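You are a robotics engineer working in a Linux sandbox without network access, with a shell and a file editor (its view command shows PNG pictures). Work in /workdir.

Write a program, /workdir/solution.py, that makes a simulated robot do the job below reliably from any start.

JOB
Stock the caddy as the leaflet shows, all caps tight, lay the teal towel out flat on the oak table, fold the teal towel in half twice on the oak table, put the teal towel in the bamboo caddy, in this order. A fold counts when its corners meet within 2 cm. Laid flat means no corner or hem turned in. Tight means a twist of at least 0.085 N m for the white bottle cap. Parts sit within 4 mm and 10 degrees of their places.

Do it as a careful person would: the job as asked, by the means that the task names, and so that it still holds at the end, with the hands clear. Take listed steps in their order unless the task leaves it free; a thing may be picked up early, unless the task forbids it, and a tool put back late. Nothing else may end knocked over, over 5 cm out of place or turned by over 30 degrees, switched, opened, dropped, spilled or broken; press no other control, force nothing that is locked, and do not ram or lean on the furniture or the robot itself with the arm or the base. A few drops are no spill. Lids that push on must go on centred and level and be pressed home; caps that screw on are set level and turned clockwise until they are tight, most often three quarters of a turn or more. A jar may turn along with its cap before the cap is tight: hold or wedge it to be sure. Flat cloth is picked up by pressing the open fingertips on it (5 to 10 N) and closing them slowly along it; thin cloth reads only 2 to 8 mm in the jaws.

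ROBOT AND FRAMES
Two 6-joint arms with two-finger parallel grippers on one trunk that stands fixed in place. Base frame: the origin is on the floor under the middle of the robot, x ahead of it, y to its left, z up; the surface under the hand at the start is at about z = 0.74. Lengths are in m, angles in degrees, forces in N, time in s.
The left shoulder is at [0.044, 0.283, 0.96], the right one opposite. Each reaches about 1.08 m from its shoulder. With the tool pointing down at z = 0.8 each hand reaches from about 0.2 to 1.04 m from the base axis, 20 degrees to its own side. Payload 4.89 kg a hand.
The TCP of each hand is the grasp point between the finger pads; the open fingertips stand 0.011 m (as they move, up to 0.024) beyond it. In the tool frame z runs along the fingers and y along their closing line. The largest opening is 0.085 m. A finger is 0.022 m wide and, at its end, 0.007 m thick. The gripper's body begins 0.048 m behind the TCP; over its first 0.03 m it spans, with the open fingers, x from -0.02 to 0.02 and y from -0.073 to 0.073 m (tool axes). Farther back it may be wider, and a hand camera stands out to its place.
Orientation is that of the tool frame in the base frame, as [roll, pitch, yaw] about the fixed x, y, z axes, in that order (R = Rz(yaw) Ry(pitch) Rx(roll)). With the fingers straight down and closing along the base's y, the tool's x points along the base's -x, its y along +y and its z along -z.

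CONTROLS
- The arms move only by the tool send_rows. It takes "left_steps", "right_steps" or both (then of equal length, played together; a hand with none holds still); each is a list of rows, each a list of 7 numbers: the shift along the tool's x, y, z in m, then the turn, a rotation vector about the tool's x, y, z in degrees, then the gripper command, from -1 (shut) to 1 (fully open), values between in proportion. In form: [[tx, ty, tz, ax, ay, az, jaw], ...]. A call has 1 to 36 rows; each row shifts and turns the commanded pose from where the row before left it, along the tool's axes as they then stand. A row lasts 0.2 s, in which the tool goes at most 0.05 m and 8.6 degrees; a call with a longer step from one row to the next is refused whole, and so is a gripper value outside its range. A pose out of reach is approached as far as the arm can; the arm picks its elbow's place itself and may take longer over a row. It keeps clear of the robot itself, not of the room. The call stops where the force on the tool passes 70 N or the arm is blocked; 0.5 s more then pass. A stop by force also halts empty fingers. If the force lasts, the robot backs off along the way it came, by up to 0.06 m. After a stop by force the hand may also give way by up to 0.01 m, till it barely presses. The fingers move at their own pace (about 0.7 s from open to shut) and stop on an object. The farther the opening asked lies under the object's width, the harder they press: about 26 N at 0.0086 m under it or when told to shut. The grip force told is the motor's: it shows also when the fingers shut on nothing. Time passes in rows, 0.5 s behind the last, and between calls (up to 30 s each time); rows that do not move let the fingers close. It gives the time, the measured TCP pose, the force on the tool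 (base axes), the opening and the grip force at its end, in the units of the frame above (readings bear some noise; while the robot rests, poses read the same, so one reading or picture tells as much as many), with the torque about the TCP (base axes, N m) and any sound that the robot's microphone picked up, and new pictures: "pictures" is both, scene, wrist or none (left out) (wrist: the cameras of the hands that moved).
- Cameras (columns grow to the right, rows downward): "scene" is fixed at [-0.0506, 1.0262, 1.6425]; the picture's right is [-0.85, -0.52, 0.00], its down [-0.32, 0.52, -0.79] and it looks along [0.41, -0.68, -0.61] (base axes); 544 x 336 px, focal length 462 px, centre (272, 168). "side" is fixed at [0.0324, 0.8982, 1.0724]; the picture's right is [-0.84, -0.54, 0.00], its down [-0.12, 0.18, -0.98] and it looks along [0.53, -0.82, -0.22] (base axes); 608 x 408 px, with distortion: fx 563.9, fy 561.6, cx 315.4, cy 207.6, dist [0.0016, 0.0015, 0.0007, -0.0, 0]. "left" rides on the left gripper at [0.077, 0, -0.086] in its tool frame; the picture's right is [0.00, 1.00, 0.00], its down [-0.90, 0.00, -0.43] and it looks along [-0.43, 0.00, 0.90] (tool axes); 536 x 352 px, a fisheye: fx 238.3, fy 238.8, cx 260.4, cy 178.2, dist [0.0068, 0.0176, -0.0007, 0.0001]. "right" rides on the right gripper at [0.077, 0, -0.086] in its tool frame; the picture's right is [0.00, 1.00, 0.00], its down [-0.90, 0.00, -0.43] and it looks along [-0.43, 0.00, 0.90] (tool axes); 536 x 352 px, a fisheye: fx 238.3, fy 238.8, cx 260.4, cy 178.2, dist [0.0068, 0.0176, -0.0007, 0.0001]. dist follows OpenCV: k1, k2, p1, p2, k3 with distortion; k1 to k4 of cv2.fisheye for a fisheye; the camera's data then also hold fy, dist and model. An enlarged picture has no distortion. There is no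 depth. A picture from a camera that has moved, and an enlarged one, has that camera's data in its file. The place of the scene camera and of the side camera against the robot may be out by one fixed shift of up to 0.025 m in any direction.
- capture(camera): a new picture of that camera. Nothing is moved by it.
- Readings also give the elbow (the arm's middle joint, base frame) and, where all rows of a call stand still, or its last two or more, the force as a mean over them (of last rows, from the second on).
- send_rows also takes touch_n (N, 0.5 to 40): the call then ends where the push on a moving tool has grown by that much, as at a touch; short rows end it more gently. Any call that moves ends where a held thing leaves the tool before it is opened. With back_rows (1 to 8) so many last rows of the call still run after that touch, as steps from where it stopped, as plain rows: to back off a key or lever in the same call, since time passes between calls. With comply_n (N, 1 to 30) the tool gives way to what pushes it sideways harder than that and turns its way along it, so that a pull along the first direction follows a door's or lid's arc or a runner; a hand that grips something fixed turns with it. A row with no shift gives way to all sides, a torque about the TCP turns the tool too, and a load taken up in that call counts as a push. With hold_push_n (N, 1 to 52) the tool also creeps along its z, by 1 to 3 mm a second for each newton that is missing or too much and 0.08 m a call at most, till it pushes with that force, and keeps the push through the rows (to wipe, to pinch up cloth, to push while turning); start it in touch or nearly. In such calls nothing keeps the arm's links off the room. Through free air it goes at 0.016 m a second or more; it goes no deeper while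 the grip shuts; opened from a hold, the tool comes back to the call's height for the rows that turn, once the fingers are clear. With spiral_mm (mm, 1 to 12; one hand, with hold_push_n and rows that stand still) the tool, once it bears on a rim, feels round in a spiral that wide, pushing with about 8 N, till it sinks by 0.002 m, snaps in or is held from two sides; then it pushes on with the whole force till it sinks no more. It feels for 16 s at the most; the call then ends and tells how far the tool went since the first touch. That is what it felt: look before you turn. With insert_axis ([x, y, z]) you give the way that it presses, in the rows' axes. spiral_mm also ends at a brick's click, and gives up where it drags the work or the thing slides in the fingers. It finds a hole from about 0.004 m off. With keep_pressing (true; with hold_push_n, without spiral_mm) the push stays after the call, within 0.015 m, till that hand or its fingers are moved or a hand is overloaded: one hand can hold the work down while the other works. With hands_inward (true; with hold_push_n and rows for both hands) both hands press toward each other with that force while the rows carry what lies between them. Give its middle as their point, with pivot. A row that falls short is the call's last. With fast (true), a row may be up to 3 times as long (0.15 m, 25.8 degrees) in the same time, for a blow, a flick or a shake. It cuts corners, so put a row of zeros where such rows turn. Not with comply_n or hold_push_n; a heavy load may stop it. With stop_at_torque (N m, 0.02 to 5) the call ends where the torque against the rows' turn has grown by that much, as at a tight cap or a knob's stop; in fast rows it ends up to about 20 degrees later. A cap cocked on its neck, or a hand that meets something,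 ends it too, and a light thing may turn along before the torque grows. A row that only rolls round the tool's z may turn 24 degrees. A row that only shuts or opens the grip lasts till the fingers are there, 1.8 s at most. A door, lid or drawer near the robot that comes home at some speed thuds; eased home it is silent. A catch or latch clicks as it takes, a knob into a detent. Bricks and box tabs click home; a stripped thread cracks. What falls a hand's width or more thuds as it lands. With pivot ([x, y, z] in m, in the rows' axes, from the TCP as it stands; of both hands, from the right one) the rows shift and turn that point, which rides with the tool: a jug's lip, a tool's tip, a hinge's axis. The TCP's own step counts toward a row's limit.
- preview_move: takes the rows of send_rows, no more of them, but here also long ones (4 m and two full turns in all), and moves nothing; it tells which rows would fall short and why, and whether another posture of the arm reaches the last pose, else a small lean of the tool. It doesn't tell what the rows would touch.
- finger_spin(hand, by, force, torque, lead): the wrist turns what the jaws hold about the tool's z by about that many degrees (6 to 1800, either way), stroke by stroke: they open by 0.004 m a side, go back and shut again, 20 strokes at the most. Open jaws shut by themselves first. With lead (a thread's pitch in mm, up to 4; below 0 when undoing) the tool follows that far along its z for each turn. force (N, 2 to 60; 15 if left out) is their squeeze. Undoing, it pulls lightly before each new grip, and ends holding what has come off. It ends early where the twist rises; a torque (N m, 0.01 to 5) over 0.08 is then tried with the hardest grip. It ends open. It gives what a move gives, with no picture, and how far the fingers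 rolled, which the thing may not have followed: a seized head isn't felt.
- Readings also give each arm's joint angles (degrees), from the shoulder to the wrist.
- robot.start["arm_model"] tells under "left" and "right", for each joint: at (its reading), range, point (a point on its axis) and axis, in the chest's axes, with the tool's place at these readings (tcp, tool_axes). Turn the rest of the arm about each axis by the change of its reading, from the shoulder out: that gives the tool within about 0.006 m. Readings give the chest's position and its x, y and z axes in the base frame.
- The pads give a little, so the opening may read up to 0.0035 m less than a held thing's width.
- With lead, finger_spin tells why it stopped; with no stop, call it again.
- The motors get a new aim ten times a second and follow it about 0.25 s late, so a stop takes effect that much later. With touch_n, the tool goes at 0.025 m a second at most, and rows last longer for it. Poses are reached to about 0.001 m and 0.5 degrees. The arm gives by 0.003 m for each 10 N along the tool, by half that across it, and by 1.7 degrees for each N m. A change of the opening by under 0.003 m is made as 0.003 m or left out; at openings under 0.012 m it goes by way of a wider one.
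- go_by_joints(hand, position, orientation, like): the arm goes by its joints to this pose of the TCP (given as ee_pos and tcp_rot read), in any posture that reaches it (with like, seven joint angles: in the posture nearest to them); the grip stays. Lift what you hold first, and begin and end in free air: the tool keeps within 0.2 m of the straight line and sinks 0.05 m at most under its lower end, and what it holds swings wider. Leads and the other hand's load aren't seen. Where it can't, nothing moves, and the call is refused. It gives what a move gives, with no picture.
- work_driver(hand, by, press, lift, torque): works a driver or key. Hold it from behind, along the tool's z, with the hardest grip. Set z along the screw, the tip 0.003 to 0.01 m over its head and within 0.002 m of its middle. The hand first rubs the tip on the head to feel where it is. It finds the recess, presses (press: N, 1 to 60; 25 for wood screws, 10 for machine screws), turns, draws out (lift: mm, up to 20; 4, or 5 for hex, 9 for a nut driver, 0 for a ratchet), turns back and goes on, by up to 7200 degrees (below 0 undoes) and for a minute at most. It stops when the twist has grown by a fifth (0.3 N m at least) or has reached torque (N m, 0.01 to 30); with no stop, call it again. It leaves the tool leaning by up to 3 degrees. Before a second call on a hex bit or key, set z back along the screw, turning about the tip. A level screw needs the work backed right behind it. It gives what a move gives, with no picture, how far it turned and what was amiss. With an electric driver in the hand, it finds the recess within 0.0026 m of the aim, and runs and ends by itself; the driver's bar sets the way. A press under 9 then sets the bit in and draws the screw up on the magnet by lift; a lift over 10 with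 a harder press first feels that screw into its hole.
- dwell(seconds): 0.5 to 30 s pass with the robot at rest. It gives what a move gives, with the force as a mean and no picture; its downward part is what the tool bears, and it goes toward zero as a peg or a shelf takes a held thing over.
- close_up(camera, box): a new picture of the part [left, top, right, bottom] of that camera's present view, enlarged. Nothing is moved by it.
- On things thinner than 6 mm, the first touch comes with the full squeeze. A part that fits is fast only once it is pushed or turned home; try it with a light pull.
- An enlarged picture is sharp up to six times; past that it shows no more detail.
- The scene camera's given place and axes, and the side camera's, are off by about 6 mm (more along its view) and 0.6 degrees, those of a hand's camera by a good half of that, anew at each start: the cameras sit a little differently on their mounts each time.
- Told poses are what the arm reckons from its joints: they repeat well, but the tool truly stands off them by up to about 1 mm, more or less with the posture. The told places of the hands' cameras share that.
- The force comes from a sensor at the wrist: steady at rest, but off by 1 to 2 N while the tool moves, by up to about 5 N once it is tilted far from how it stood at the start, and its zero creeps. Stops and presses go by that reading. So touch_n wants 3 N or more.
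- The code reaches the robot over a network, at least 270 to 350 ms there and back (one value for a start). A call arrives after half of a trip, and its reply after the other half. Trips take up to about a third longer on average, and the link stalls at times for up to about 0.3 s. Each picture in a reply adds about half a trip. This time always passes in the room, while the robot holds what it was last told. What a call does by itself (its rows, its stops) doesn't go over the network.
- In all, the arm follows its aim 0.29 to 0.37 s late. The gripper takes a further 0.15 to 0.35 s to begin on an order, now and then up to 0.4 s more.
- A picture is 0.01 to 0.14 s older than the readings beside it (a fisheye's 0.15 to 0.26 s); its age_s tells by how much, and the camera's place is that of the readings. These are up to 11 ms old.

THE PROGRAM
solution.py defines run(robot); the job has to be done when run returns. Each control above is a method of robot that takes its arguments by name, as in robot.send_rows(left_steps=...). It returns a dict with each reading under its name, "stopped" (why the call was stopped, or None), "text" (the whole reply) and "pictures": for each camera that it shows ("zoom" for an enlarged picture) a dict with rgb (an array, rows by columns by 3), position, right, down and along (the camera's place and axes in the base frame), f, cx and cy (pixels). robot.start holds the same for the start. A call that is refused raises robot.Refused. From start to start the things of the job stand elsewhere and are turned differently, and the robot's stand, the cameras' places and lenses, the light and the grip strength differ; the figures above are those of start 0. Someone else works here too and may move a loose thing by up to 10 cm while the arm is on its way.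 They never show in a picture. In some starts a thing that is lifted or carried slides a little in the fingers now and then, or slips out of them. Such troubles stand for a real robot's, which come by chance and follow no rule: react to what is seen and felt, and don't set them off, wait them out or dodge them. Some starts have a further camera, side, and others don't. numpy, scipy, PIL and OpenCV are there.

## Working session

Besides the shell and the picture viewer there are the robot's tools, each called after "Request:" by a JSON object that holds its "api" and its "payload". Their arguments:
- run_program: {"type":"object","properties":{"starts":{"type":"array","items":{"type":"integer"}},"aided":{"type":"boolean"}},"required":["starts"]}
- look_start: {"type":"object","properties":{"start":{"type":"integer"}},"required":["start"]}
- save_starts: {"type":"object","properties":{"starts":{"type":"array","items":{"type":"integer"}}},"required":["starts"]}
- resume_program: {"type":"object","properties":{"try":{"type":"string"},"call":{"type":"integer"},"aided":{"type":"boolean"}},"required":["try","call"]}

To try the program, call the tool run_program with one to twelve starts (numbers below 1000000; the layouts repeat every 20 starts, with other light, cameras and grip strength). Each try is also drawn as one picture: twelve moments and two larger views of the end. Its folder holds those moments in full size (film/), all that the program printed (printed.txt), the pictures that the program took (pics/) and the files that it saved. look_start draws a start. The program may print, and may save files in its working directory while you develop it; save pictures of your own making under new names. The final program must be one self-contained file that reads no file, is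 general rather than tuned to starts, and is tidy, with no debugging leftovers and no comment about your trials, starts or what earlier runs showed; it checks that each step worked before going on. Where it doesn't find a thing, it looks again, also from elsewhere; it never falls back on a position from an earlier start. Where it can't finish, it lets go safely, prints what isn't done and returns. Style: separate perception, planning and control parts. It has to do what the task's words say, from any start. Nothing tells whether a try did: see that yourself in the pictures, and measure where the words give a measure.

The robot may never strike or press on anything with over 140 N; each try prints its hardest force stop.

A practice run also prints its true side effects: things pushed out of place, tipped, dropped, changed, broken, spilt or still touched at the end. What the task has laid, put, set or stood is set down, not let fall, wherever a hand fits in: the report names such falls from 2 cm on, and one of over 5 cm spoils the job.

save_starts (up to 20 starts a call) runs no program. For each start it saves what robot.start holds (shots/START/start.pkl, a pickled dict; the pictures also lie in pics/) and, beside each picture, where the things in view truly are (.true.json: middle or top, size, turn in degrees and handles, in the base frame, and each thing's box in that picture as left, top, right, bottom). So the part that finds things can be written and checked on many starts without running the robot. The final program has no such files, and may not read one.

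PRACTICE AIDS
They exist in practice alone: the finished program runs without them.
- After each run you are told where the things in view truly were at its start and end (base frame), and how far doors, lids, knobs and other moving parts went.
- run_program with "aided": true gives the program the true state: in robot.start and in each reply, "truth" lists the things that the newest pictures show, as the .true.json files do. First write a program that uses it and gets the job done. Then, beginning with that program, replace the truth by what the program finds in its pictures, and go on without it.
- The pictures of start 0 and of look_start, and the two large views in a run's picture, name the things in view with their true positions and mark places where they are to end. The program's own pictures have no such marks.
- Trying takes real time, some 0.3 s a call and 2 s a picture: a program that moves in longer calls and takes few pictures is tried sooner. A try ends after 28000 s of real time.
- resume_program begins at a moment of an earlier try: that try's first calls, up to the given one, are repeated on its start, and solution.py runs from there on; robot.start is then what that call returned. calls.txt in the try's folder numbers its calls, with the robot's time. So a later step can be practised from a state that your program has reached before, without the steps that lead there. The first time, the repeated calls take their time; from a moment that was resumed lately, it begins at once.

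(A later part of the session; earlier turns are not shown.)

```bash
cd /workdir && cat src/c_parts.py src/c_partz.py src/d_table.py
```

```text
# ======================================================================================
# Perception: the parts
# ======================================================================================

def hidden_by(part, foot, eye, points, margin=0.0):
    """Whether the upright part, grown by the margin, stands between the eye and the points."""
    radii, heights = np.array(part.profile).T
    levels = np.linspace(0, part.height, 40)
    share = (foot[2] + levels - eye[2]) / (points[:, 2:] - eye[2])
    crossing = eye[:2] + share[..., None] * (points[:, None, :2] - eye[:2])
    return np.any((share < 0.998) & (dist(crossing, foot[:2]) < np.interp(levels, heights, radii) + margin), axis=1)


def part_edges(part, foot, eye):
    """Points on the visible rims and flanks of the upright part, and the directions across them."""
    toward, reach = bearing(eye[:2] - foot[:2]), dist(eye[:2], foot[:2])
    points, tangents, outward = [], [], []
    for radius, height in [part.profile[k] for k in part.rims]:
        radial = heading(np.arange(0, 360, 7.5))
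        points += list(at_height(radius * radial, height))
        tangents += list(at_height(left_of(radial), 0))
        outward += list(at_height(radial, 0))
    for (r0, z0), (r1, z1) in zip(part.profile, part.profile[1:]):
        for z in np.arange(z0 + 0.0015, z1 - 0.001, 0.002):
            flare = (r1 - r0) / (z1 - z0)
            radius = r0 + flare * (z - z0)
            cosine = (radius + flare * (eye[2] - foot[2] - z)) / reach
            if abs(cosine) < 1:
                for radial in heading(toward + np.degrees(np.arccos(cosine)) * np.array([-1, 1])):
                    points.append(vec(radius * radial, z))
                    tangents.append(vec(flare * radial, 1))
                    outward.append(vec(radial, 0))
    points = foot + np.array(points)
    normals = unit(np.cross(tangents, points - eye))
    normals *= np.sign(np.sum(normals * outward, -1, keepdims=True))
    visible = ~hidden_by(part, foot, eye, points, margin=-0.0004)
    return points[visible], normals[visible]


def seen_edges(view, part, foot, standing):
    points, normals = part_edges(part, foot, view.position)
    seen = view.sees(points)
    for other, other_foot in standing:
        seen &= ~hidden_by(other, other_foot, view.position, points, margin=0.002)
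    return points[seen], normals[seen]


def edge_support(view, points, normals, shifts):
    """For each shift of an outline, the sum of the edge strengths along it."""
    if not len(points):
        return np.zeros(len(shifts))
    step = np.linalg.norm(view.contrast(points[:, None] + shifts, normals[:, None]), axis=-1)
    return np.sum(step / (step.max(1, keepdims=True) + 0.12), axis=0)


def colour_match(view, tint, rgb):
    tolerance = 0.07 + 0.2 * np.linalg.norm(tint, axis=-1)
    return ramp(dist(view.tint(rgb), tint), 1.6 * tolerance, 0.8 * tolerance) * (rgb.max(-1) > 25)


def agreement(steps, floor):
    """How far the steps across an outline all point the same way, from 0 to 1."""
    return np.linalg.norm(np.mean(steps / (np.linalg.norm(steps, axis=-1, keepdims=True) + floor), axis=0))


def likeness(view, part, foot, standing=(), least=0.6):
    """How well the picture shows the part at this place, from 0 to 1; None where that place is hidden."""
    radius, height = part.profile[part.face]
    radial = at_height(heading(np.arange(0, 360, 10)), 0)
    rim, face = (foot + vec(0, 0, height) + share * radius * radial for share in (1.0, 0.6))
    seen = view.sees(rim)
    for other, other_foot in standing:
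        seen &= ~hidden_by(other, other_foot, view.position, rim)
    points, normals = seen_edges(view, part, foot, standing)
    if seen.mean() < least or len(points) < 20:
        return None
    pixel = normals * view.pixel_size(points)[:, None]
    steps = view.contrast(points[:, None] + np.arange(-3, 4)[:, None] * pixel[:, None], normals[:, None])
    strength = np.linalg.norm(steps, axis=-1)
    crest = strength[:, 2:5].max(1)
    edges = np.mean(ramp(crest, 0.03, 0.09) * ramp(crest / (strength.max(1) + 1e-6), 0.6, 0.95))
    closed = agreement(view.contrast(rim[seen, None], radial[seen, None])[:, 0], 0.04)
    beyond = 2 * (points + 0.0015 * normals) - view.position
    outer = ~hidden_by(part, foot, view.position, beyond)
    if part.tinted and outer.sum() > 10:
        inside, outside = (view.tint(view.sample((points + k * pixel)[outer])) for k in (-2, 2))
        closed = max(closed, agreement(inside - outside, 0.03))
    return np.sqrt(edges * colour_match(view, part.tint, view.sample(face[seen])).mean()) * closed


def fit_part(views, part, foot, window, standing=()):
    """The part's foot, within the window round a guess, that the pictures' edges support best."""
    for half, cells in ((window, 8), (window / 4, 5), (window / 16, 4)):
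        shifts = at_height(Grid.around((0, 0), half, half / cells).xy.reshape(-1, 2), 0)
        support = sum(edge_support(view, *seen_edges(view, part, foot, standing), shifts) for view in views)
        foot = foot + shifts[support.argmax()] * (support.max() > 0)
    return foot


def slide_in_jaws(view, part, foot):
    """How far the held part has slid down from this place; 0 unless that fits the picture clearly better."""
    slides, sideways = np.arange(-0.003, 0.015, 0.0005), np.linspace(-0.003, 0.003, 13)
    points, normals = seen_edges(view, part, foot, ())
    support = np.array([edge_support(view, points, normals, np.outer(sideways, view.tool_rot[:, 0]) - vec(0, 0, slide)).max()
                        for slide in slides])
    return slides[support.argmax()] if support.max() > 1.1 * support[slides < 0.0035].max() else 0.0


def face_response(view, part, grid, foot_z):
    """How much each cell looks like the middle of the part's top face, and whether the view can tell."""
    radius, height = part.profile[part.face]
    points = at_height(grid.xy, foot_z + height)
    rgb = view.sample(points)
    log = np.log(rgb + 20)
    slopes = [ndimage.gaussian_filter(log, (0.8, 0.8, 0), order=order) for order in ((1, 0, 0), (0, 1, 0))]
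    size = np.sqrt(sum((slope ** 2).sum(-1, keepdims=True) for slope in slopes)) + 0.04
    offsets = grid.offsets(radius + grid.cell)
    ring = np.maximum(0, 1 - np.abs(np.linalg.norm(offsets, axis=-1) - radius) / grid.cell)
    kernel = (unit(offsets) * ring[..., None] / ring.sum()).astype(np.float32)
    rim = np.linalg.norm(sum(cv2.filter2D(slopes[k] / size, -1, kernel[..., k]) for k in (0, 1)), axis=-1)
    colour = grid.ring_mean(colour_match(view, part.tint, rgb), 0, 0.75 * radius)
    return rim * colour, grid.ring_mean(view.sees(points), 0, radius) > 0.8


def search_part(views, part, grid, allowed, standing=(), foot_z=TABLE_Z):
    """Places where the part may stand, with their likeness, the best first."""
    responses, seen = map(np.array, zip(*(face_response(view, part, grid, foot_z) for view in views)))
    score = allowed * (responses * seen).sum(0) / (seen.sum(0) + 0.5)
    found = []
    for _ in range(6):
        xy = grid.xy.reshape(-1, 2)[score.argmax()]
        if score.max() > 0.05:
            score[dist(grid.xy, xy) < 0.015] = 0
            foot = fit_part(views, part, at_height(xy, foot_z), 0.004, standing)
            marks = [m for m in (likeness(view, part, foot, standing) for view in views) if m is not None]
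            found.append((sum(marks) / max(len(marks), min(len(views), 1.5)), foot))
    return sorted(found, key=lambda item: -item[0])
# ======================================================================================
# Perception: a part that has fallen
# ======================================================================================

def colour_centre(views, earlier, part, grid, allowed):
    """The middle of the largest body of space that has newly taken the part's colour in all the views, or None."""
    points = np.array([at_height(grid.xy, TABLE_Z + z) for z in np.arange(0.006, 0.085, grid.cell)])
    seen = np.array([view.sees(points) for view in views])
    now, before = (np.array([colour_match(view, part.flank[0], view.sample(points)) for view in group])
                   for group in (views, earlier))
    votes = allowed * ramp(np.sum(now * (1 - before) * seen, 0) / np.maximum(seen.sum(0), 2.5), 0.4, 1.0) ** 2
    peak = points.reshape(-1, 3)[ndimage.uniform_filter(votes, round(2 * part.radius / grid.cell)).argmax()]
    weights = votes * (dist(points, peak) < max(0.6 * part.height, part.radius))
    return np.tensordot(weights, points, 3) / weights.sum() - vec(0, 0, 0.008) if weights.sum() > 5 else None


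def disc_centre(views, part, grid, allowed, standing):
    """The middle of the best match for the part's top face at any height, or None."""
    found = [item for z in (TABLE_Z, CADDY_FLOOR_Z, 0.76, CADDY_TOP_Z, 0.79, CADDY_FLOOR_Z + JAR.height - 0.004)
             for item in search_part(views, part, grid, allowed, standing, z)[:1]]
    return max(found, key=lambda item: item[0])[1] + vec(0, 0, part.height / 2) if found else None


def ring_centre(views, part, grid, allowed):
    """The middle of the darkest ring such as the wall of an upturned closure makes, or None."""
    points = np.array([at_height(grid.xy, z + part.height / 2) for z in (TABLE_Z, CADDY_FLOOR_Z, CADDY_TOP_Z)])
    bands = part.radius + np.array([(-0.004, 0.001), (-0.014, -0.007), (0.004, 0.009)])

    def darkness(view, level):
        ring, *beside = (grid.ring_mean(np.log(view.sample(level).mean(-1) + 10), *band) for band in bands)
        return np.clip(np.minimum(*beside) - ring, -0.1, 0.2) * view.sees(level)

    scores = allowed * np.array([sum(darkness(view, level) for view in views) for level in points])
    return points.reshape(-1, 3)[scores.argmax()] if scores.max() > 0.4 else None


def frames_about(axes):
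    across = unit(np.cross(axes, (0.6, 0.8, 0.01)))
    return np.stack([across, np.cross(axes, across), axes], -2)


class Skin:
    """Points all over a part's surface and on its rims, about its middle."""

    def __init__(self, part):
        profile = np.array([(0, 0), *part.profile, (0, part.height)])
        steps, rims = np.diff(profile, axis=0), np.add(part.rims, 1)
        counts = np.ceil(np.linalg.norm(steps, axis=1) / (0.2 * np.sqrt(part.radius * part.height))).astype(int)
        bands = np.repeat(steps / counts[:, None], counts, axis=0)
        places = np.cumsum(bands, axis=0) - bands / 2
        self.points, self.rims = (revolved(flat - (0, part.height / 2)) for flat in (places, profile[rims]))
        self.normals = revolved(-left_of(unit(bands)))
        self.rim_sides = [revolved(-left_of(unit(steps[rims - k]))) for k in (0, 1)]
        inner = [(part.radius - 0.003, depth - part.height / 2) for depth in (0, 0.009)]
        self.hollow = revolved(inner)[:None if part is LID else 0]
        self.edges = np.vstack([self.points, self.rims, self.hollow])
        self.tangents = np.vstack([revolved(unit(bands)), unit(np.cross(self.edges[len(self.points):], (0, 0, 1)))])
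        areas = np.repeat(places[:, 0] * np.linalg.norm(bands, axis=1), 24)
        self.weights = 2 * areas / areas.sum()
        self.colour_marks = (-0.3, 0) if part is LID else (-1, 1)   # the table has the lid's colour
        self.tints = np.where(self.points[:, 2:] + part.height / 2 < part.flank[1], part.flank[0], part.tint)

    def marks(self, view, middles, axes, blur):
        """How well the picture's colours, and its edges within so many pixels, show the part in each of these poses."""
        frames = frames_about(axes)
        eyes = np.einsum("nij,nj->ni", frames, view.position - middles)
        ranges = np.linalg.norm(eyes, axis=1)

        def facing(points, normals):
            return (eyes @ normals.T - np.sum(points * normals, -1)) / ranges[:, None]

        def turned(pose, local):
            return np.einsum("ni,nij->nj", local, frames[pose])

        front = facing(self.points, self.normals)
        pose, k = np.nonzero(front > 0.1)
        match = colour_match(view, self.tints[k], view.sample(middles[pose] + turned(pose, self.points[k])))
        colour = np.bincount(pose, np.interp(match, (0, 1), self.colour_marks) * front[pose, k] * self.weights[k])
        pose, k = np.nonzero(np.hstack([(np.abs(front) < 0.13) & (np.abs(self.normals[:, 2]) < 0.9),
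                                        np.maximum(*(facing(self.rims, side) for side in self.rim_sides)) > 0,
                                        (facing(self.hollow, -unit(self.hollow * (1, 1, 0))) > 0) & (eyes[:, 2:] < 0)]))
        points = middles[pose] + turned(pose, self.edges[k])
        normals = blur * unit(np.cross(turned(pose, self.tangents[k]), points - view.position))
        step = np.linalg.norm(view.contrast(points[:, None], normals[:, None])[:, 0], axis=-1)
        return colour * (ranges.mean() / ranges) ** 2 + np.bincount(pose, step / (step + 0.15)) / np.bincount(pose)


def hollowness(views, part, middle, outward):
    """Above zero if the closure's end that faces this way is darker within than on its rim; zero if it is not seen."""
    circle = heading(np.arange(0, 360, 10)) @ frames_about(outward)[:2]
    rings = middle + outward * part.height / 2 + np.linspace(0.6, 0.95, 8)[:, None, None] * part.radius * circle
    shades = [np.median(view.sample(rings).mean(-1), axis=1) + 5
              for view in views if unit(view.position - middle) @ outward > 0.25]
    return np.mean([np.max(shade / np.minimum.accumulate(shade)) - 1.1 for shade in shades] or 0)


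def fit_lie(views, part, middle, caddy):
    """How the part lies near this place, and a mark for the fit. Many guesses are varied, and the best kept."""
    skin, random = Skin(part), np.random.default_rng(0)
    middles, axes = np.tile(middle, (40, 1)), unit(random.normal(size=(40, 3)))
    for spread, kept in zip(np.geomspace(1.2, 0.05, 10), (40, 30, 20, 15, 10, 8, 6, 4, 2, 1)):
        noise = spread * random.normal(size=(2, len(axes), 840 // len(axes), 3))
        noise[:, :, 0] = 0
        flips = np.where(np.arange(noise.shape[2]) % 4 == 3, -1, 1)[:, None]
        middles, axes = middles[:, None] + 0.006 * noise[0], unit(axes[:, None] * flips + 0.35 * noise[1])
        marks = np.mean([skin.marks(view, middles.reshape(-1, 3), axes.reshape(-1, 3), 1 + 3 * spread)
                         for view in views], axis=0).reshape(axes.shape[:2])
        marks += 0.04 * ramp(np.abs(wrap(Lie(middles, axes).tilt, 90)), 15, 0)   # most come to rest level
        rims = middles[..., None, :] + skin.rims[::3] @ frames_about(axes)
        marks += 40 * np.minimum(caddy.headroom(rims) + 0.002, 0)
        best = np.argsort(-marks.max(1))[:kept]
        middles, axes = (guesses[best, marks[best].argmax(1)] for guesses in (middles, axes))
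    middle, axis = middles[0], axes[0]
    if part in CLOSURES:
        axis = min(axis, -axis, key=lambda outward: hollowness(views, part, middle, outward))
    return Lie(middle, axis), marks.max()
# ======================================================================================
# Perception: the free table
# ======================================================================================

def towel_coloured(view, rgb):
    green, blue = np.moveaxis(view.tint(rgb), -1, 0)
    return (green > 0.14) & (blue < 0.04 + 0.05 * green) & (blue > -0.3) & (rgb.max(-1) > 20)


def largest_region(mask):
    labels, count = ndimage.label(mask)
    return labels == 1 + np.argmax(np.bincount(labels.ravel(), minlength=2)[1:]) if count else mask


class TableMap:
    """Where the table top is, and where other things stand on it. Wood and the towel count as free."""

    def __init__(self, views, ignore):
        self.grid = grid = Grid((0.05, -0.95), (1.15, 0.90), 0.005)
        points = at_height(grid.xy, TABLE_Z)
        bare, soft, count = np.zeros((3,) + grid.shape)
        for view in views:
            rgb, seen = view.sample(points), view.sees(points)
            tint = view.tint(rgb)
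            depth = tint @ OAK_TINT / (OAK_TINT @ OAK_TINT)
            wood = seen & (depth > 0.55) & (depth < 1.4) & (np.abs(cross2(tint, unit(OAK_TINT))) < 0.08)
            if wood.any():
                bare += wood & (rgb[..., 1] > 0.45 * np.median(rgb[wood, 1]))
            soft += seen & towel_coloured(view, rgb)
            count += seen
        free = (bare > 0.34 * count) | ndimage.binary_dilation(soft > 0.5 * count, iterations=2)
        for part, foot in ignore:
            free |= dist(grid.xy, foot[:2]) < part.radius + 0.3 * part.height + 0.01
        free = largest_region(ndimage.binary_opening(ndimage.median_filter(free, 3), iterations=2))
        hull = cv2.convexHull(np.argwhere(free)[:, ::-1].astype(np.int32))
        top = cv2.fillConvexPoly(np.zeros(grid.shape, np.uint8), hull, 1) > 0
        self.edge_gap = ndimage.distance_transform_edt(top) * grid.cell - 0.012
        behind = grid.xy[..., 0] > grid.xy[top, 0].mean()
        taken = ndimage.binary_opening((top | behind) & ~free, iterations=2)
        self.thing_gap = ndimage.distance_transform_edt(~taken) * grid.cell
        # Heights are unknown: a thing is taken to rise as steeply as a standing leaflet.
        inside = ndimage.distance_transform_edt(taken, sampling=(1, 3)) * grid.cell
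        self.heights = TABLE_Z + taken * np.minimum(0.015 + 2.8 * inside, 0.27)
```

```bash
cd /workdir && cat src/f_plan.py src/h_ctrl.py src/k_run.py
```

```text
# ======================================================================================
# Planning: the parts
# ======================================================================================

SHOULDERS = {"left": np.array([0.06, 0.42]), "right": np.array([0.06, -0.42])}
TRAVEL_Z = TABLE_Z + 0.17   # the empty hand clears everything on and in the caddy


@dataclass
class Scene:
    """What is known of the table. `feet` holds the parts that are not in the hand."""
    caddy: Caddy
    table: TableMap = None
    towel: np.ndarray = None
    first_views: list = None
    feet: dict = field(default_factory=dict)

    def others(self, *parts):
        return [(part, foot) for part, foot in self.feet.items() if part not in parts]

    def in_caddy(self, part):
        return part in self.feet and self.caddy.gap(self.feet[part][:2]) == 0

    def home(self, part):
        """Where the part's foot belongs."""
        body, seat = SEATS.get(part, (part, 0))
        return vec(self.caddy.pocket(body), CADDY_FLOOR_Z + seat)

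    def is_taken(self, point):
        """Whether the point lies well within one of the parts."""
        return any(dist(point[:2], foot[:2]) < part.radius and point[2] < foot[2] + part.height - 0.009
                   for part, foot in self.others())

    def clearance(self, points, skip=()):
        """The least gap between the points and the things, all but the parts in `skip`."""
        xy, z = points[..., :2], points[..., 2]
        grid = self.table.grid
        over_clutter = (z - grid.read(self.table.heights, xy)) / 3
        gaps = [np.hypot(self.caddy.gap(xy) + self.caddy.within_tray(xy), np.maximum(z - CADDY_TOP_Z, 0)),
                np.maximum(grid.read(self.table.thing_gap, xy), over_clutter)]
        for part, foot in self.others(*skip):
            aside = dist(xy, foot[:2]) - part.radius
            gaps.append(np.hypot(np.maximum(aside, 0), np.maximum(z - foot[2] - part.height, 0)))
        return np.min(gaps)


def hand_points(opening):
    """Points on the outside of the fingers, the gripper's body and the camera, in the tool's frame."""
    half, tip = opening / 2, tip_length(opening)
    knuckle = max(0.062, half + 0.031)
    sections = [(0.011, half + 0.008, tip), (0.011, half + 0.012, tip - 0.02), (0.013, half + 0.018, tip - 0.04),
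                (0.02, knuckle, -0.048), (0.02, knuckle, -0.078), (0.02, 0.03, -0.05), (0.04, 0.04, -0.09),
                (0.05, 0.05, -0.14), (0.05, 0.05, -0.2), (0.06, 0.06, -0.29)]
    points = [(sx * x, sy * y, z) for x, y, z in sections for sx in (-1, 0, 1) for sy in (-1, 1)]
    points += [(x, y, -0.068) for x in (0.05, 0.075, 0.10) for y in (-0.025, 0, 0.025)]
    return np.array(points)


def approach_opening(part):
    return min(part.grip_width + 0.024, 0.084)


def grasp_pose(part, foot, yaw, pitch):
    """The tool's pose whose pads meet the part where an upright hand's would."""
    axes = downward(yaw, pitch)
    pad = tip_length(part.grip_width) - 0.008
    lift = part.grip_height - pad + 0.008 * np.sin(np.radians(pitch))
    return foot + vec(0, 0, lift) - pad * axes[:, 2], axes


def grasp_options(scene, part, foot, pitch):
    """Yaws at which to take the part with this pitch, the roomiest and handiest first."""
    points = hand_points(approach_opening(part))
    handy = bearing(foot[:2] - SHOULDERS["left"]) if pitch else 0.0
    options = []
    for yaw in np.arange(-120, 121, 7.5):
        position, axes = grasp_pose(part, foot, yaw, pitch)
        room = scene.clearance(position + points @ axes.T, skip=(part,))
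        if room > 0.002 and abs(wrap(yaw - handy)) <= (60 if pitch else 120):
            options.append((min(room, 0.022) - 0.006 * abs(wrap(yaw - handy)) / 90, yaw))
    return [yaw for _, yaw in sorted(options, reverse=True)]


def placing_yaw(scene, hold, foot, skip=()):
    """The yaw at which the hand has the most room to set the held part down there and let go."""
    points = hand_points(hold.part.grip_width + 0.014)

    def merit(yaw):
        position, axes = hold.pose_for(foot, yaw)
        return min(scene.clearance(position + points @ axes.T, skip), 0.022) - 0.002 * abs(yaw) / 90

    yaws = wrap(scene.caddy.yaw + np.arange(0, 360, 90.0))
    return max(yaws[np.abs(yaws) < 125], key=merit)


def carrying_path(scene, hold, start, goal):
    """Poses that bring the held part from one pose to over another, rising only as things on the way demand."""
    cloud = np.vstack([hand_points(hold.part.grip_width), hold.points])
    stations = np.linspace(*(vec(position, yaw_of(axes), pitch_of(axes)) for position, axes in (start, goal)), 25)
    heights = []
    for x, y, _, yaw, pitch in stations:
        points = cloud @ downward(yaw, pitch).T + (x, y, 0)
        levels = TABLE_Z - points[:, 2].min() + np.arange(0.015, 0.136, 0.005)
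        heights.append(next((z for z in levels if scene.clearance(points + (0, 0, z)) >= 0.0145), levels[-1]))
    heights = np.maximum.accumulate(ndimage.maximum_filter1d(heights, 9))
    heights = np.maximum(heights, np.maximum(stations[:, 2], stations[0, 2]) + 0.015)
    return [(vec(x, y, z), downward(yaw, pitch)) for (x, y, _, yaw, pitch), z in zip(stations[::4], heights[::4])]


def spare_place(scene, part, near, room=0.05):
    """A place on the table with this much room round it, within the left hand's reach, to set the part down."""
    grid = scene.table.grid
    gaps = [scene.table.thing_gap, scene.table.edge_gap + room - 0.05, scene.caddy.gap(grid.xy),
            dist(grid.xy, scene.towel) + room - 0.22]
    gaps += [dist(grid.xy, foot[:2]) - other.radius for other, foot in scene.others(part)]
    reach = dist(grid.xy, SHOULDERS["left"])
    merit = np.minimum(np.min(gaps, axis=0) - part.radius, room) - 0.05 * dist(grid.xy, near[:2])
    merit[(reach < 0.33) | (reach > 0.76) | (grid.xy[..., 0] < 0.36)] = -1
    return at_height(grid.xy.reshape(-1, 2)[merit.argmax()], TABLE_Z)


def jamming_path(caddy, position, axes, lean):
    """Poses that tip the gripped bottle toward the tray, over the rim of its foot, which slides back a little."""
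    toward = -caddy.axes[0]
    rim = vec(position[:2] + BOTTLE.radius * toward, CADDY_FLOOR_Z)
    return [(rim + tip @ (position - rim) - vec(0.0022 * toward, 0), tip @ axes)
            for tip in (leaned(toward, lean / 2), leaned(toward, lean))]


# ======================================================================================
# Planning: standing a fallen part up again
# ======================================================================================

PITCHES = (-40, 45)   # between these the camera stays off the table


def wrist_is_high(position, axes):
    """Whether the links of the left wrist stay over the tallest of the parts."""
    wrist = position - 0.242 * axes[:, 2]
    inward = vec(unit(SHOULDERS["left"] - wrist[:2]), 0)
    link = unit(vec(0, 0, inward @ axes[:, 2]) - axes[2, 2] * inward)
    return wrist[2] + 0.1 * min(link[2], 0) > TABLE_Z + 0.175


def circling_poses(scene, middle):
    """Poses from which the camera sees a place aslant, from several sides."""
    poses = [(vec(middle[:2] - 0.04 * heading(yaw), TRAVEL_Z), downward(yaw)) for yaw in (-125, -45, 45, 125)]
    return [(position, axes) for position, axes in poses
            if scene.clearance(position + hand_points(0.085) @ axes.T) > 0.01]


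def righting_grasps(scene, part, lie):
    """Ways to take a fallen part across its middle, as (pose, hold, tilt with which it can then be set down).

    Those that stand it up at once come first; the others turn it by what they can.
    """
    level = abs(lie.axis[2]) > 0.98
    yaws = np.arange(-150, 151, 15.0) if level else wrap(bearing(lie.axis) + vec(0, 180))
    options = []
    for yaw, pitch in itertools.product(yaws[np.abs(yaws) < 165], np.arange(-30, 46, 15)):
        axes = downward(yaw, pitch)
        upright = wrap(pitch - bearing(vec(lie.axis[2], lie.axis[:2] @ heading(yaw))))
        tilt = next(tilt for tilt in (0, 90, -90, 180) if PITCHES[0] - 8 < wrap(upright + tilt) < PITCHES[1] + 8)
        for depth in (0.010, 0.007, 0.004, 0.001):
            position = lie.middle + (depth - tip_length(part.grip_width)) * axes[:, 2]
            points = position + np.vstack([hand_points(part.grip_width + gap) for gap in (0, 0.008, 0.016)]) @ axes.T
            room = scene.clearance(points)
            if room > 0.001 + abs(pitch) / 15000 and scene.caddy.headroom(points) > 0.001 and wrist_is_high(position, axes):
                foot = (lie.middle - position) @ axes - part.height / 2 * downward(0, upright)[2]
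                merit = min(room, 0.012) + depth - (abs(pitch) + abs(yaw) / 10) / 9000 - abs(tilt) / 900
                options.append((merit, (position, axes), Hold(part, foot, upright), tilt))
                break
    return [option[1:] for option in sorted(options, key=lambda option: -option[0])]


def setting_down_poses(scene, hold, tilt, spot):
    """Poses that set the held part down with this tilt, and leave room to take it again leaning, the best first."""
    pitch = np.clip(wrap(hold.pitch + tilt), *PITCHES)
    middle, options = hold.foot + hold.part.height / 2 * downward(0, hold.pitch)[2], []
    for yaw in np.arange(-157.5, 158, 15):
        axes, next_yaw = downward(yaw, pitch), wrap(yaw + 180 * (tilt < 0))
        position = vec(spot[:2] - (axes @ middle)[:2], TABLE_Z - (hold.points @ axes[2]).min())
        poses = [(position, axes)] + [(position, downward(next_yaw, PITCHES[1]))] * (tilt != 0)
        if abs(next_yaw) < 150 and all(wrist_is_high(*pose) for pose in poses):
            hand = hand_points(hold.part.grip_width + 0.016)
            room = min(scene.clearance(position + hand @ axes.T) for position, axes in poses)
            reach = min(reach_margin("left", *pose) for pose in poses)
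            options.append((min(room, 0.03) + min(reach, 0.06) - abs(yaw) / 30000, poses[0]))
    return [pose for _, pose in sorted(options, key=lambda option: -option[0])]
# ======================================================================================
# Control
# ======================================================================================

class Rig:
    """The two arms, their grippers and their cameras."""

    def __init__(self, robot):
        self.robot, self.state = robot, dict(robot.start)
        self.aims = {hand: 0.0 if self.squeeze(hand) > 5 else self.width(hand) for hand in SHOULDERS}
        self.mounts = {}
        self.stopped = None

    def position(self, hand):
        return np.array(self.state[hand + "_ee_pos"])

    def axes(self, hand):
        return Rotation.from_euler("xyz", self.state[hand + "_tcp_rot"], degrees=True).as_matrix()

    def width(self, hand):
        return self.state[hand + "_grip_width"]

    def squeeze(self, hand):
        return self.state[hand + "_gripper_force"]

    def look(self, hand):
        reply = self.robot.capture(camera=hand)
        self.state.update(reply)
        picture = reply["pictures"][hand]
        mount = self.mounts.setdefault(hand, Mount(picture, self.position(hand)))
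        return View(picture, self.position(hand), self.axes(hand), self.width(hand), mount)

    def _jaw(self, opening):
        return float(np.clip(opening / 0.0425 - 1, -1, 1))

    def _rows(self, paths, step, spin):
        """Rows through each hand's poses, in step with one another; and the poses where they end.

        A pose is (position, axes), with None for what stays. The yaw never passes 180 degrees, where the wrist ends.
        """
        poses = {hand: (self.position(hand), self.axes(hand)) for hand in paths}
        rows = {hand: [] for hand in paths}
        for goals in zip(*paths.values()):
            legs, count = {}, 1
            for hand, (position, axes) in zip(paths, goals):
                start, start_axes = poses[hand]
                position, axes = start if position is None else position, start_axes if axes is None else axes
                swing = yaw_of(axes) - yaw_of(start_axes)
                tilt = Rotation.from_matrix(start_axes.T @ turn((0, 0, 1), -swing) @ axes).as_rotvec(degrees=True)
                legs[hand] = (start, start_axes, position - start, swing, tilt)
                count = max(count, dist(position, start) / step, (abs(swing) + np.linalg.norm(tilt)) / spin)
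            count = int(np.ceil(count))
            for hand, (start, start_axes, shift, swing, tilt) in legs.items():
                before = start_axes
                for share in np.arange(1, count + 1) / count:
                    after = turn((0, 0, 1), swing * share) @ start_axes @ turn(tilt, share)
                    rotation = Rotation.from_matrix(before.T @ after).as_rotvec(degrees=True)
                    rows[hand].append(vec(shift / count @ before, rotation, self._jaw(self.aims[hand])).tolist())
                    before = after
                poses[hand] = (start + shift, before)
        return rows, poses

    def _send(self, rows, **options):
        for first in range(0, max(map(len, rows.values())), 36):
            reply = self.robot.send_rows(**{hand + "_steps": steps[first:first + 36] for hand, steps in rows.items()},
                                         pictures="none", **options)
            self.state.update(reply)
            self.stopped = reply["stopped"]
            if self.stopped:
                break

    def try_move(self, paths, opening=None, step=0.045, spin=8.0, settle=0, **options):
        """Moves the hands through their poses; tells whether they arrived."""
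        if opening is not None:
            self.aims.update(dict.fromkeys(paths, opening))
        rows, ends = self._rows(paths, step, spin)
        for hand in rows:
            rows[hand] += [[0.0] * 6 + [self._jaw(self.aims[hand])]] * settle
        self._send(rows, **options)
        if not self.stopped and 0.004 < self._miss(ends) < 0.02:
            # An arm that was pressing on something ends short by as much as it had given.
            self._send(self._rows({hand: [end] for hand, end in ends.items()}, step, spin)[0], **options)
        return not self.stopped and self._miss(ends) < 0.008

    def _miss(self, poses):
        """How far the hands stand from these poses; a turn counts as the shift it gives a point 0.08 m away."""
        return max(max(dist(self.position(hand), position),
                       0.08 * Rotation.from_matrix(self.axes(hand).T @ axes).magnitude())
                   for hand, (position, axes) in poses.items())

    def move(self, paths, **options):
        if not self.try_move(paths, **options):
            raise Setback(self.stopped or "a pose was out of reach")

    def reaches(self, paths):
        rows, _ = self._rows(paths, step=0.2, spin=45)
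        reply = self.robot.preview_move(**{hand + "_steps": steps for hand, steps in rows.items()})
        return "fall short" not in reply["text"]

    def grip(self, hands, opening, stages=1, **options):
        self.aims.update(dict.fromkeys(hands, opening))
        self._send({hand: [[0.0] * 6 + [self._jaw(width)]
                           for width in np.linspace(self.width(hand), opening, stages + 1)[1:]]
                    for hand in hands}, **options)

    def press(self, hands, force, rows=3, **options):
        """Pushes along the tools with this force."""
        self._send({hand: [[0.0] * 6 + [self._jaw(self.aims[hand])]] * rows for hand in hands},
                   hold_push_n=force, **options)

    def roll(self, hand, degrees, spin, **options):
        """Turns the tool about its own axis, clockwise from behind; gives how far it went."""
        count, before = int(np.ceil(abs(degrees) / spin)), yaw_of(self.axes(hand))
        self._send({hand: [[0, 0, 0, 0, 0, float(degrees / count), self._jaw(self.aims[hand])]] * count}, **options)
        return before - yaw_of(self.axes(hand))

    def raised(self, hand, z):
        """The hand's pose at this height, if that is higher than it stands."""
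        return at_height(self.position(hand), max(z, self.position(hand)[2])), None

    def travel(self, goals, **options):
        """Brings empty hands to their poses over the top of everything."""
        if options.get("opening") is not None and any(self.position(hand)[2] < TRAVEL_Z - 0.02 for hand in goals):
            self.move({hand: [self.raised(hand, TRAVEL_Z)] for hand in goals})
        self.move({hand: [self.raised(hand, TRAVEL_Z), (at_height(position, max(position[2], TRAVEL_Z)), axes),
                          (position, None)] for hand, (position, axes) in goals.items()}, **options)


# ======================================================================================
# The job
# ======================================================================================

def withdraw(rig, worker):
    """Sets down whatever is still held, opens the hands and takes them clear."""
    try:
        if worker:
            worker.recover()
    except (Setback, rig.robot.Refused) as problem:
        print("setback:", problem)
    rig.grip(SIDES, 0.085)
    rig.try_move({hand: [rig.raised(hand, TRAVEL_Z + 0.05), PARKED[hand]] for hand in SIDES})


def run(robot):
    rig, worker = Rig(robot), None
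    to_do = ["stock the caddy", "lay the towel flat, fold it twice and put it in the caddy"]
    try:
        scene = persist(lambda: survey(rig), 2)
        worker = Stocker(rig, scene)
        worker.stock()
        del to_do[0]
        worker = TowelHandler(rig, scene)
        persist(worker.fold_and_stow, 4, worker.recover)
        worker = None
        print("done")
    except (Setback, robot.Refused) as problem:
        print(f"not done: {'; '.join(to_do)} ({problem})")
    withdraw(rig, worker)
```

```bash
cd /workdir && cat src/e_towel.py src/g_towel.py
```

```text
# ======================================================================================
# Perception: the towel
# ======================================================================================

@dataclass
class Corner:
    """A bend of the towel's outline, where two lines along it meet."""
    index: int
    point: np.ndarray
    doubt: float   # 0 for a sharp right angle between straight hems; about 1 and more for a mere bulge


def fitted_line(points):
    middle = points.mean(0)
    direction = np.linalg.svd(points - middle, full_matrices=False)[2][0]
    return middle, direction * np.sign(direction @ (points[-1] - points[0]))


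def crossing(line, other):
    return line[0] + line[1] * cross2(other[0] - line[0], other[1]) / (cross2(line[1], other[1]) + 1e-9)


class Outline:
    """The towel's outline from above, anticlockwise.

    `whole` tells whether all of it was in view; `roughness` is high where hems or ridges show well inside it.
    """
    spacing = 0.002

    def __init__(self, view, middle, half, z):
        grid = Grid.around(middle, half, 0.001)
        cells = at_height(grid.xy, z)
        seen = view.sees(cells)
        rgb = view.sample(cells)
        mask = largest_region(ndimage.binary_opening(seen & towel_coloured(view, rgb), iterations=2))
        if mask.sum() < 500:
            raise Setback("the towel is not in view")
        self.whole = not np.any(mask & ~ndimage.binary_erosion(seen, iterations=4))
        contours, _ = cv2.findContours(mask.T.astype(np.uint8), cv2.RETR_EXTERNAL, cv2.CHAIN_APPROX_NONE)
        loop = ndimage.gaussian_filter1d(grid.low + contours[0][::-1, 0] * grid.cell, 1.5, axis=0, mode="wrap")
        along = vec(0, np.cumsum(dist(loop[1:], loop[:-1])))
        steps = np.arange(0, along[-1], self.spacing)
        self.points = np.stack([np.interp(steps, along, axis) for axis in loop.T], -1)
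        self.middle = grid.xy[mask].mean(0)
        depth = ndimage.distance_transform_edt(ndimage.binary_fill_holes(mask)) * grid.cell
        inner = depth >= min(0.025, depth.max() / 2)
        shade = np.log(rgb[..., 1:].mean(-1) + 5)
        lines = np.abs(ndimage.gaussian_filter(shade, 1.5) - ndimage.gaussian_filter(shade, 4))
        self.inner, self.roughness = grid.xy[inner][::50], np.percentile(lines[inner], 97)
        self.area = cross2(self.points, np.roll(self.points, -1, 0)).sum() / 2
        self.corners = self._corners()

    def stretch(self, index, start, end):
        """The points between these distances along the outline from a given one, in that order."""
        count = int(abs(end - start) / self.spacing) + 1
        return self.points[np.rint(index + np.linspace(start, end, count) / self.spacing).astype(int) % len(self.points)]

    def turning(self, near, far):
        """At each point, the angle by which the outline turns between stretches before and behind it."""
        near, far = round(near / self.spacing), round(far / self.spacing)
        before = np.roll(self.points, near, 0) - np.roll(self.points, far, 0)
        behind = np.roll(self.points, -far, 0) - np.roll(self.points, -near, 0)
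        return wrap(bearing(behind) - bearing(before))

    def _corners(self):
        bend, close, wide = self.turning(0, 0.024), self.turning(0.004, 0.016), self.turning(0.006, 0.036)
        corners = []
        for index in np.flatnonzero((bend > 35) & (bend >= ndimage.maximum_filter1d(bend, 21, mode="wrap"))):
            point = crossing(*(fitted_line(self.stretch(index, 0.006 * way, 0.030 * way)) for way in (-1, 1)))
            blunt = dist(point, self.points[index])
            doubt = (abs(close[index] - 88) + abs(wide[index] - 90)) / 60 + ramp(blunt, 0.004, 0.012) / 2
            corners.append(Corner(index, point if blunt < 0.006 else self.points[index], doubt))
        return corners

    def flat_corners(self):
        """The four corners if the towel lies flat, with nothing turned in; else None."""
        corners = sorted(sorted(self.corners, key=lambda c: c.doubt)[:4], key=lambda c: c.index)
        points = np.array([corner.point for corner in corners])
        if len(corners) < 4 or max(corner.doubt for corner in corners) > 0.5 or self.area < 0.94 * TOWEL_SIDE ** 2:
            return None
        return points if dist(points, np.roll(points, 1, 0)).min() > 0.95 * TOWEL_SIDE else None

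    def box(self, toward):
        """The corners of a folded towel, where lines along its four sides meet, anticlockwise.

        The side from the first to the second corner faces most nearly the given way.
        """
        angle = cv2.minAreaRect(self.points.astype(np.float32) * 1000)[2]
        lines = []
        for normal in heading(bearing(toward) + wrap(angle - bearing(toward), 90) + np.arange(-90, 270, 90)):
            out, along = self.points @ normal, self.points @ left_of(normal)
            share = (along - along.min()) / np.ptp(along)
            lines.append(fitted_line(self.points[(out > out.mean()) & (np.abs(share - 0.5) < 0.35)]))
        return np.array([crossing(lines[k], lines[(k + 1) % 4]) for k in range(4)])


@dataclass(frozen=True)
class Fold:
    """What the towel's outline is like when a fold has come out right."""
    name: str
    thickness: float
    width: tuple     # least and most
    length: tuple

    def fits(self, outline, box):
        sides = dist(box, np.roll(box, -1, 0))
        limits = np.array([self.width, self.length] * 2)
        filled = outline.area / (sides[::2].mean() * sides[1::2].mean())
        return (outline.whole and outline.roughness < 0.032 and 0.95 < filled < 1.06
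                and np.all((limits[:, 0] < sides) & (sides < limits[:, 1])))


STRIP = Fold("first fold", 0.01, (0.135, 0.160), (0.280, 0.315))
SQUARE = Fold("second fold", 0.02, (0.135, 0.170), (0.128, 0.168))
STOWED = Fold("folded towel in the tray", 0.03, (0.135, 0.170), (0.125, 0.168))


def corner_near(view, expected, outward, z):
    """The corner of the cloth that sticks out farthest this way, near where one is expected."""
    corners = [corner.point for corner in Outline(view, expected, 0.07, z).corners
               if dist(corner.point, expected) < 0.05]
    if not corners:
        raise Setback("a corner of the towel is not where it should be")
    return max(corners, key=lambda point: point @ outward)


def rough_towel_place(views):
    """Where most of the towel's colour shows on the table."""
    grid = Grid((0.15, -0.85), (1.0, 0.7), 0.005)
    cells = at_height(grid.xy, TABLE_Z + 0.01)
    votes = sum(view.sees(cells) * (towel_coloured(view, view.sample(cells)) - 0.5) for view in views)
    region = largest_region(ndimage.binary_opening(votes > 0, iterations=2))
    return grid.xy[region].mean(0) if region.sum() * grid.cell ** 2 > 0.006 else None
# ======================================================================================
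# Planning: the towel
# ======================================================================================

SIDES = {"left": 1, "right": -1}
HEM_INSET, SIDE_INSET = 0.020, 0.022   # of a pinch from a corner's two hems
HEM_SPAN = TOWEL_SIDE - 2 * SIDE_INSET

# Ways of the fingertips that hold a hem: (distance along the way, height over the table). The sheet is
# tilted before it is lowered, so that its free hem trails behind instead of tucking under.
TRAIL = [(-0.05, 0.285), (-0.02, 0.268), (0.03, 0.258), (0.08, 0.235)]   # from where the free hem comes to lie
LAY_OUT = TRAIL + [(0.14, 0.185), (0.21, 0.11), (0.26, 0.05), (0.285, 0.014)]

# The first fold: the towel is lifted by its middle line and laid down doubled, the crease leading.
LAY_DOUBLED = [(-0.15, 0.15), (-0.13, 0.135), (-0.09, 0.12), (-0.05, 0.095), (-0.015, 0.055), (0.005, 0.025), (0.045, 0.02)]
# The second fold's outer layer falls short of its inner one. Jaws turned a little skew the first fold to share that out.
CREASE_TWIST = 15
END_INSET = 0.025            # of the second fold's pinch from the strip's end
LANDING = (0.049, 0.003)     # where that pinch is let go: short of the other end, and toward the open side
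# The second fold's arc: (share of the way, height of the fingertips, lean of the tool).
ARC_UP = [(0.06, 0.025, 0), (0.18, 0.055, 5), (0.38, 0.10, 20)]
ARC_DOWN = [(0.58, 0.115, 35), (0.8, 0.08, 50), (1.0, 0.03, 50)]
# The folded towel's way into the tray, with the second crease leading and the loose corners trailing:
# (distance still to go, height over the tray's floor, backward lean of the tool).
INTO_TRAY = [(0.085, 0.14, 0), (0.085, 0.095, 0), (0.05, 0.072, 5), (0.02, 0.055, 10), (0.005, 0.04, 10), (0, 0.022, 0)]


@dataclass
class Pinch:
    point: np.ndarray
    yaw: float
    opening: float = 0.04
    push: float = 6.0
    lean: float = 0.0   # along the closing line

    @property
    def axes(self):
        return leaned(heading(self.yaw + 90), self.lean) @ downward(self.yaw)


@dataclass
class Hem:
    """A stretch of the outline between two corners that looks like one of the towel's hems."""
    points: tuple    # where to pinch it: at its start and at its end, going anticlockwise
    normals: tuple   # outward, at those places
    doubt: float

    @property
    def outward(self):
        return left_of(unit(self.points[0] - self.points[1]))


def fingertips_at(xy, height, axes):
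    """The tool's pose whose shut fingertips stand at this place and height over the table."""
    return vec(xy, TABLE_Z + height) - tip_length(0) * axes[:, 2], axes


def reach_margin(hand, position, axes):
    """About how far the arm is from being stretched out in this pose."""
    wrist = position - 0.242 * axes[:, 2]
    outward = np.sqrt(max(dist(wrist[:2], SHOULDERS[hand]) ** 2 - 0.134 ** 2, 0)) - 0.1
    return 0.817 - np.hypot(outward, wrist[2] - 0.96)


def work_spot(scene):
    """The middle of the flat towel: clear of everything, and as near the robot and its middle as may be."""
    table, grid = scene.table, scene.table.grid
    side = round(TOWEL_SIDE / grid.cell) + 1
    parts = np.min([dist(grid.xy, foot[:2]) - part.radius for part, foot in scene.others()], axis=0)
    gaps = (table.thing_gap, 0.07, 1), (scene.caddy.gap(grid.xy), 0.07, 1), (parts, 0.14, 1), (table.edge_gap, 0.03, 2)
    x, y = np.moveaxis(grid.xy, -1, 0)
    merit = sum(weight * np.minimum(ndimage.minimum_filter(gap, side), enough) for gap, enough, weight in gaps)
    merit -= 0.4 * np.abs(x - 0.50) + 0.2 * np.abs(y + 0.1)
    merit[(y > 0) | (x < 0.49)] = -np.inf
    return grid.xy.reshape(-1, 2)[merit.argmax()]


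def corner_pinch(outline, corner, way):
    """Where to pinch a corner across the hem that leaves it this way round, and that hem's outward normal."""
    along = fitted_line(outline.stretch(corner.index, 0.006 * way, 0.05 * way))[1]
    outward = -way * left_of(along)
    return corner.point + SIDE_INSET * along - HEM_INSET * outward, outward


def find_hems(outline):
    bend, hems = np.abs(outline.turning(0, 0.02)), []
    for start, end in itertools.permutations(outline.corners, 2):
        steps = (end.index - start.index) % len(bend)
        length = steps * outline.spacing
        if dist(start.point, end.point) > 0.14 and length < 0.45:
            kink = max(0, bend[(start.index + np.arange(12, steps - 11)) % len(bend)].max() - 20) / 60
            better, worse = sorted((start.doubt, end.doubt))
            doubt = (max(0, 0.275 - length) / 0.1 + max(0, length - 0.31) / 0.05 + kink
                     + min(better, 1.2) + 0.7 * min(worse, 1.2))
            hems.append(Hem(*zip(corner_pinch(outline, start, 1), corner_pinch(outline, end, -1)), doubt))
    return hems


def has_room(scene, hand, pose, opening, reach):
    """Whether the hand is clear of things in this pose, with this much reach to spare when it rises from there."""
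    position, axes = pose
    return (reach_margin(hand, position + vec(0, 0, 0.1), axes) > reach
            and scene.clearance(position + hand_points(opening) @ axes.T) > 0.008)


def can_pinch(scene, hand, pinch):
    return (scene.table.grid.read(scene.table.edge_gap, pinch.point) > 0
            and has_room(scene, hand, fingertips_at(pinch.point, 0.0, pinch.axes), pinch.opening, reach=0.01))


def hem_pinches(hem, way):
    """Both hands' pinches for laying the towel with this hem ahead (way 1) or nearest (way -1).

    The hands are turned so that their cameras face away from one another.
    """
    swing = wrap(bearing(vec(way, 0)) - bearing(hem.outward))
    pinches = {}
    for hand, side in SIDES.items():
        end = int(side * way > 0)
        yaw = -90 * side - swing + np.clip(wrap(bearing(hem.normals[end]) - bearing(hem.outward)), -45, 45)
        pinches[hand] = Pinch(hem.points[end], np.clip(yaw, -160, 155))
    return pinches, swing


def spreading_options(scene, outline, tried):
    """Hems that both hands can take, as (cost, pinches, way); places pinched in vain cost more."""
    options = []
    for hem, way in itertools.product(find_hems(outline), (-1, 1)):
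        pinches, swing = hem_pinches(hem, way)
        if abs(swing) < 105 and all(can_pinch(scene, hand, pinch) for hand, pinch in pinches.items()):
            repeats = sum(dist(point, place) < 0.04 for point in hem.points for place in tried)
            options.append((hem.doubt + 0.4 * abs(swing) / 90 + 0.3 * repeats, pinches, way))
    return sorted(options, key=lambda option: option[0])


def pulling_options(scene, outline, direction, tried):
    """Corners by which the right hand can pull the towel this way, the foremost first."""
    options = []
    for corner, way in itertools.product(outline.corners, (-1, 1)):
        point, outward = corner_pinch(outline, corner, way)
        pinch = Pinch(point, wrap(bearing(outward) - 90 - 45, 180) + 45)
        if can_pinch(scene, "right", pinch):
            repeats = sum(dist(point, place) < 0.02 for place in tried)
            lead = (corner.point - outline.middle) @ direction
            options.append((min(corner.doubt, 1.2) - 12 * lead + 0.3 * abs(outward @ direction) + 0.7 * repeats, pinch))
    return [pinch for _, pinch in sorted(options, key=lambda option: option[0])]


def hem_poses(middle, height, span, yaw=0.0):
    """Both hands' poses that hold a hem level about this middle; they lean outward where they must to reach."""
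    for lean in range(0, 41, 5):
        poses = {hand: fingertips_at(middle + side * span / 2 * heading(yaw + 90), height,
                                     leaned(vec(-1, 0), lean) @ downward(yaw - 90 * side))
                 for hand, side in SIDES.items()}
        if all(reach_margin(hand, *pose) > 0.03 for hand, pose in poses.items()):
            break
    return poses


def hem_path(origin, way, stations, span):
    poses = [hem_poses(origin + vec(way * along, 0), height, span) for along, height in stations]
    return {hand: [pose[hand] for pose in poses] for hand in SIDES}


def crease_pinches(corners):
    """Both hands' pinches at the middles of the flat towel's left and right hems."""
    left, right = (corners[half].mean(0) for half in np.argsort(-corners[:, 1]).reshape(2, 2))
    along = unit(left - right)
    return {hand: Pinch(middle - side * SIDE_INSET * along, bearing(along) - 90 - 90 * side + CREASE_TWIST, 0.042, 8)
            for (hand, side), middle in zip(SIDES.items(), (left, right))}


def doubling_path(scene, spot, span):
    """Both hands' ways that lay the doubled towel down.

    They lean ahead as far as reach and room allow, which keeps the upper layer from sliding out over the lower.
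    """
    for lean in range(45, -21, -5):
        path = {hand: [fingertips_at(spot + vec(along, side * span / 2), height,
                                     leaned(vec(1, 0), lean) @ downward(-90 * side)) for along, height in LAY_DOUBLED]
                for hand, side in SIDES.items()}
        if all(has_room(scene, hand, (position - back * axes[:, 2], axes), 0.03, reach=0.035 - back)
               for hand, (*_, (position, axes)) in path.items() for back in (0, 0.035)):
            break
    return path


def arc_path(start, end, stations):
    way = unit(end - start)
    return [fingertips_at(start + share * (end - start), height, leaned(way, lean) @ downward(bearing(way) - 90))
            for share, height, lean in stations]


def fold_way(box):
    """The direction in which the second fold goes."""
    return unit(box[0] + box[1] - box[2] - box[3])


def end_pinch(box, push):
    """How to take the strip's right end. The outer finger dips onto the table, so that it sweeps both layers in."""
    way = fold_way(box)
    return Pinch(box[2:].mean(0) + END_INSET * way, bearing(way) - 90, 0.054, push, lean=-6)


def landing(end, way):
    return end - LANDING[0] * way + LANDING[1] * left_of(way)


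def bundle_pinch(box, push):
    """How to take the twice folded towel: toward its second crease, closing along that fold's way."""
    way = fold_way(box)
    return Pinch(box[2:].mean(0) + 0.054 * way + 0.015 * left_of(way), bearing(way) - 90, 0.07, push)


def tray_path(caddy):
    """Poses that lay the hanging bundle down in the tray, its open side away from the pockets."""
    end, back = caddy.place(TRAY[0] + vec(-0.015, -0.021)), caddy.axes[1]
    return [fingertips_at(end + to_go * back, CADDY_FLOOR_Z - TABLE_Z + height, leaned(back, lean) @ downward(caddy.yaw))
            for to_go, height, lean in INTO_TRAY]


def rescue_pinch(scene, outline):
    """Where to take a towel that lies in or on the caddy: on level ground, in its middle, clear of the parts."""
    caddy = scene.caddy
    in_tray = np.abs((outline.inner - caddy.place(TRAY[0])) @ caddy.axes.T).max(1) < TRAY[1][0] - 0.04
    level = outline.inner[in_tray | (caddy.gap(outline.inner) > 0.04)]
    axes = downward(wrap(caddy.yaw, 180))
    for point in level[np.argsort(dist(level, outline.middle))]:
        if scene.clearance(fingertips_at(point, 0.04, axes)[0] + hand_points(0.05) @ axes.T) > 0.006:
            return Pinch(point, yaw_of(axes), 0.05, 14)
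    raise Setback("the towel cannot be pinched where it lies")
```

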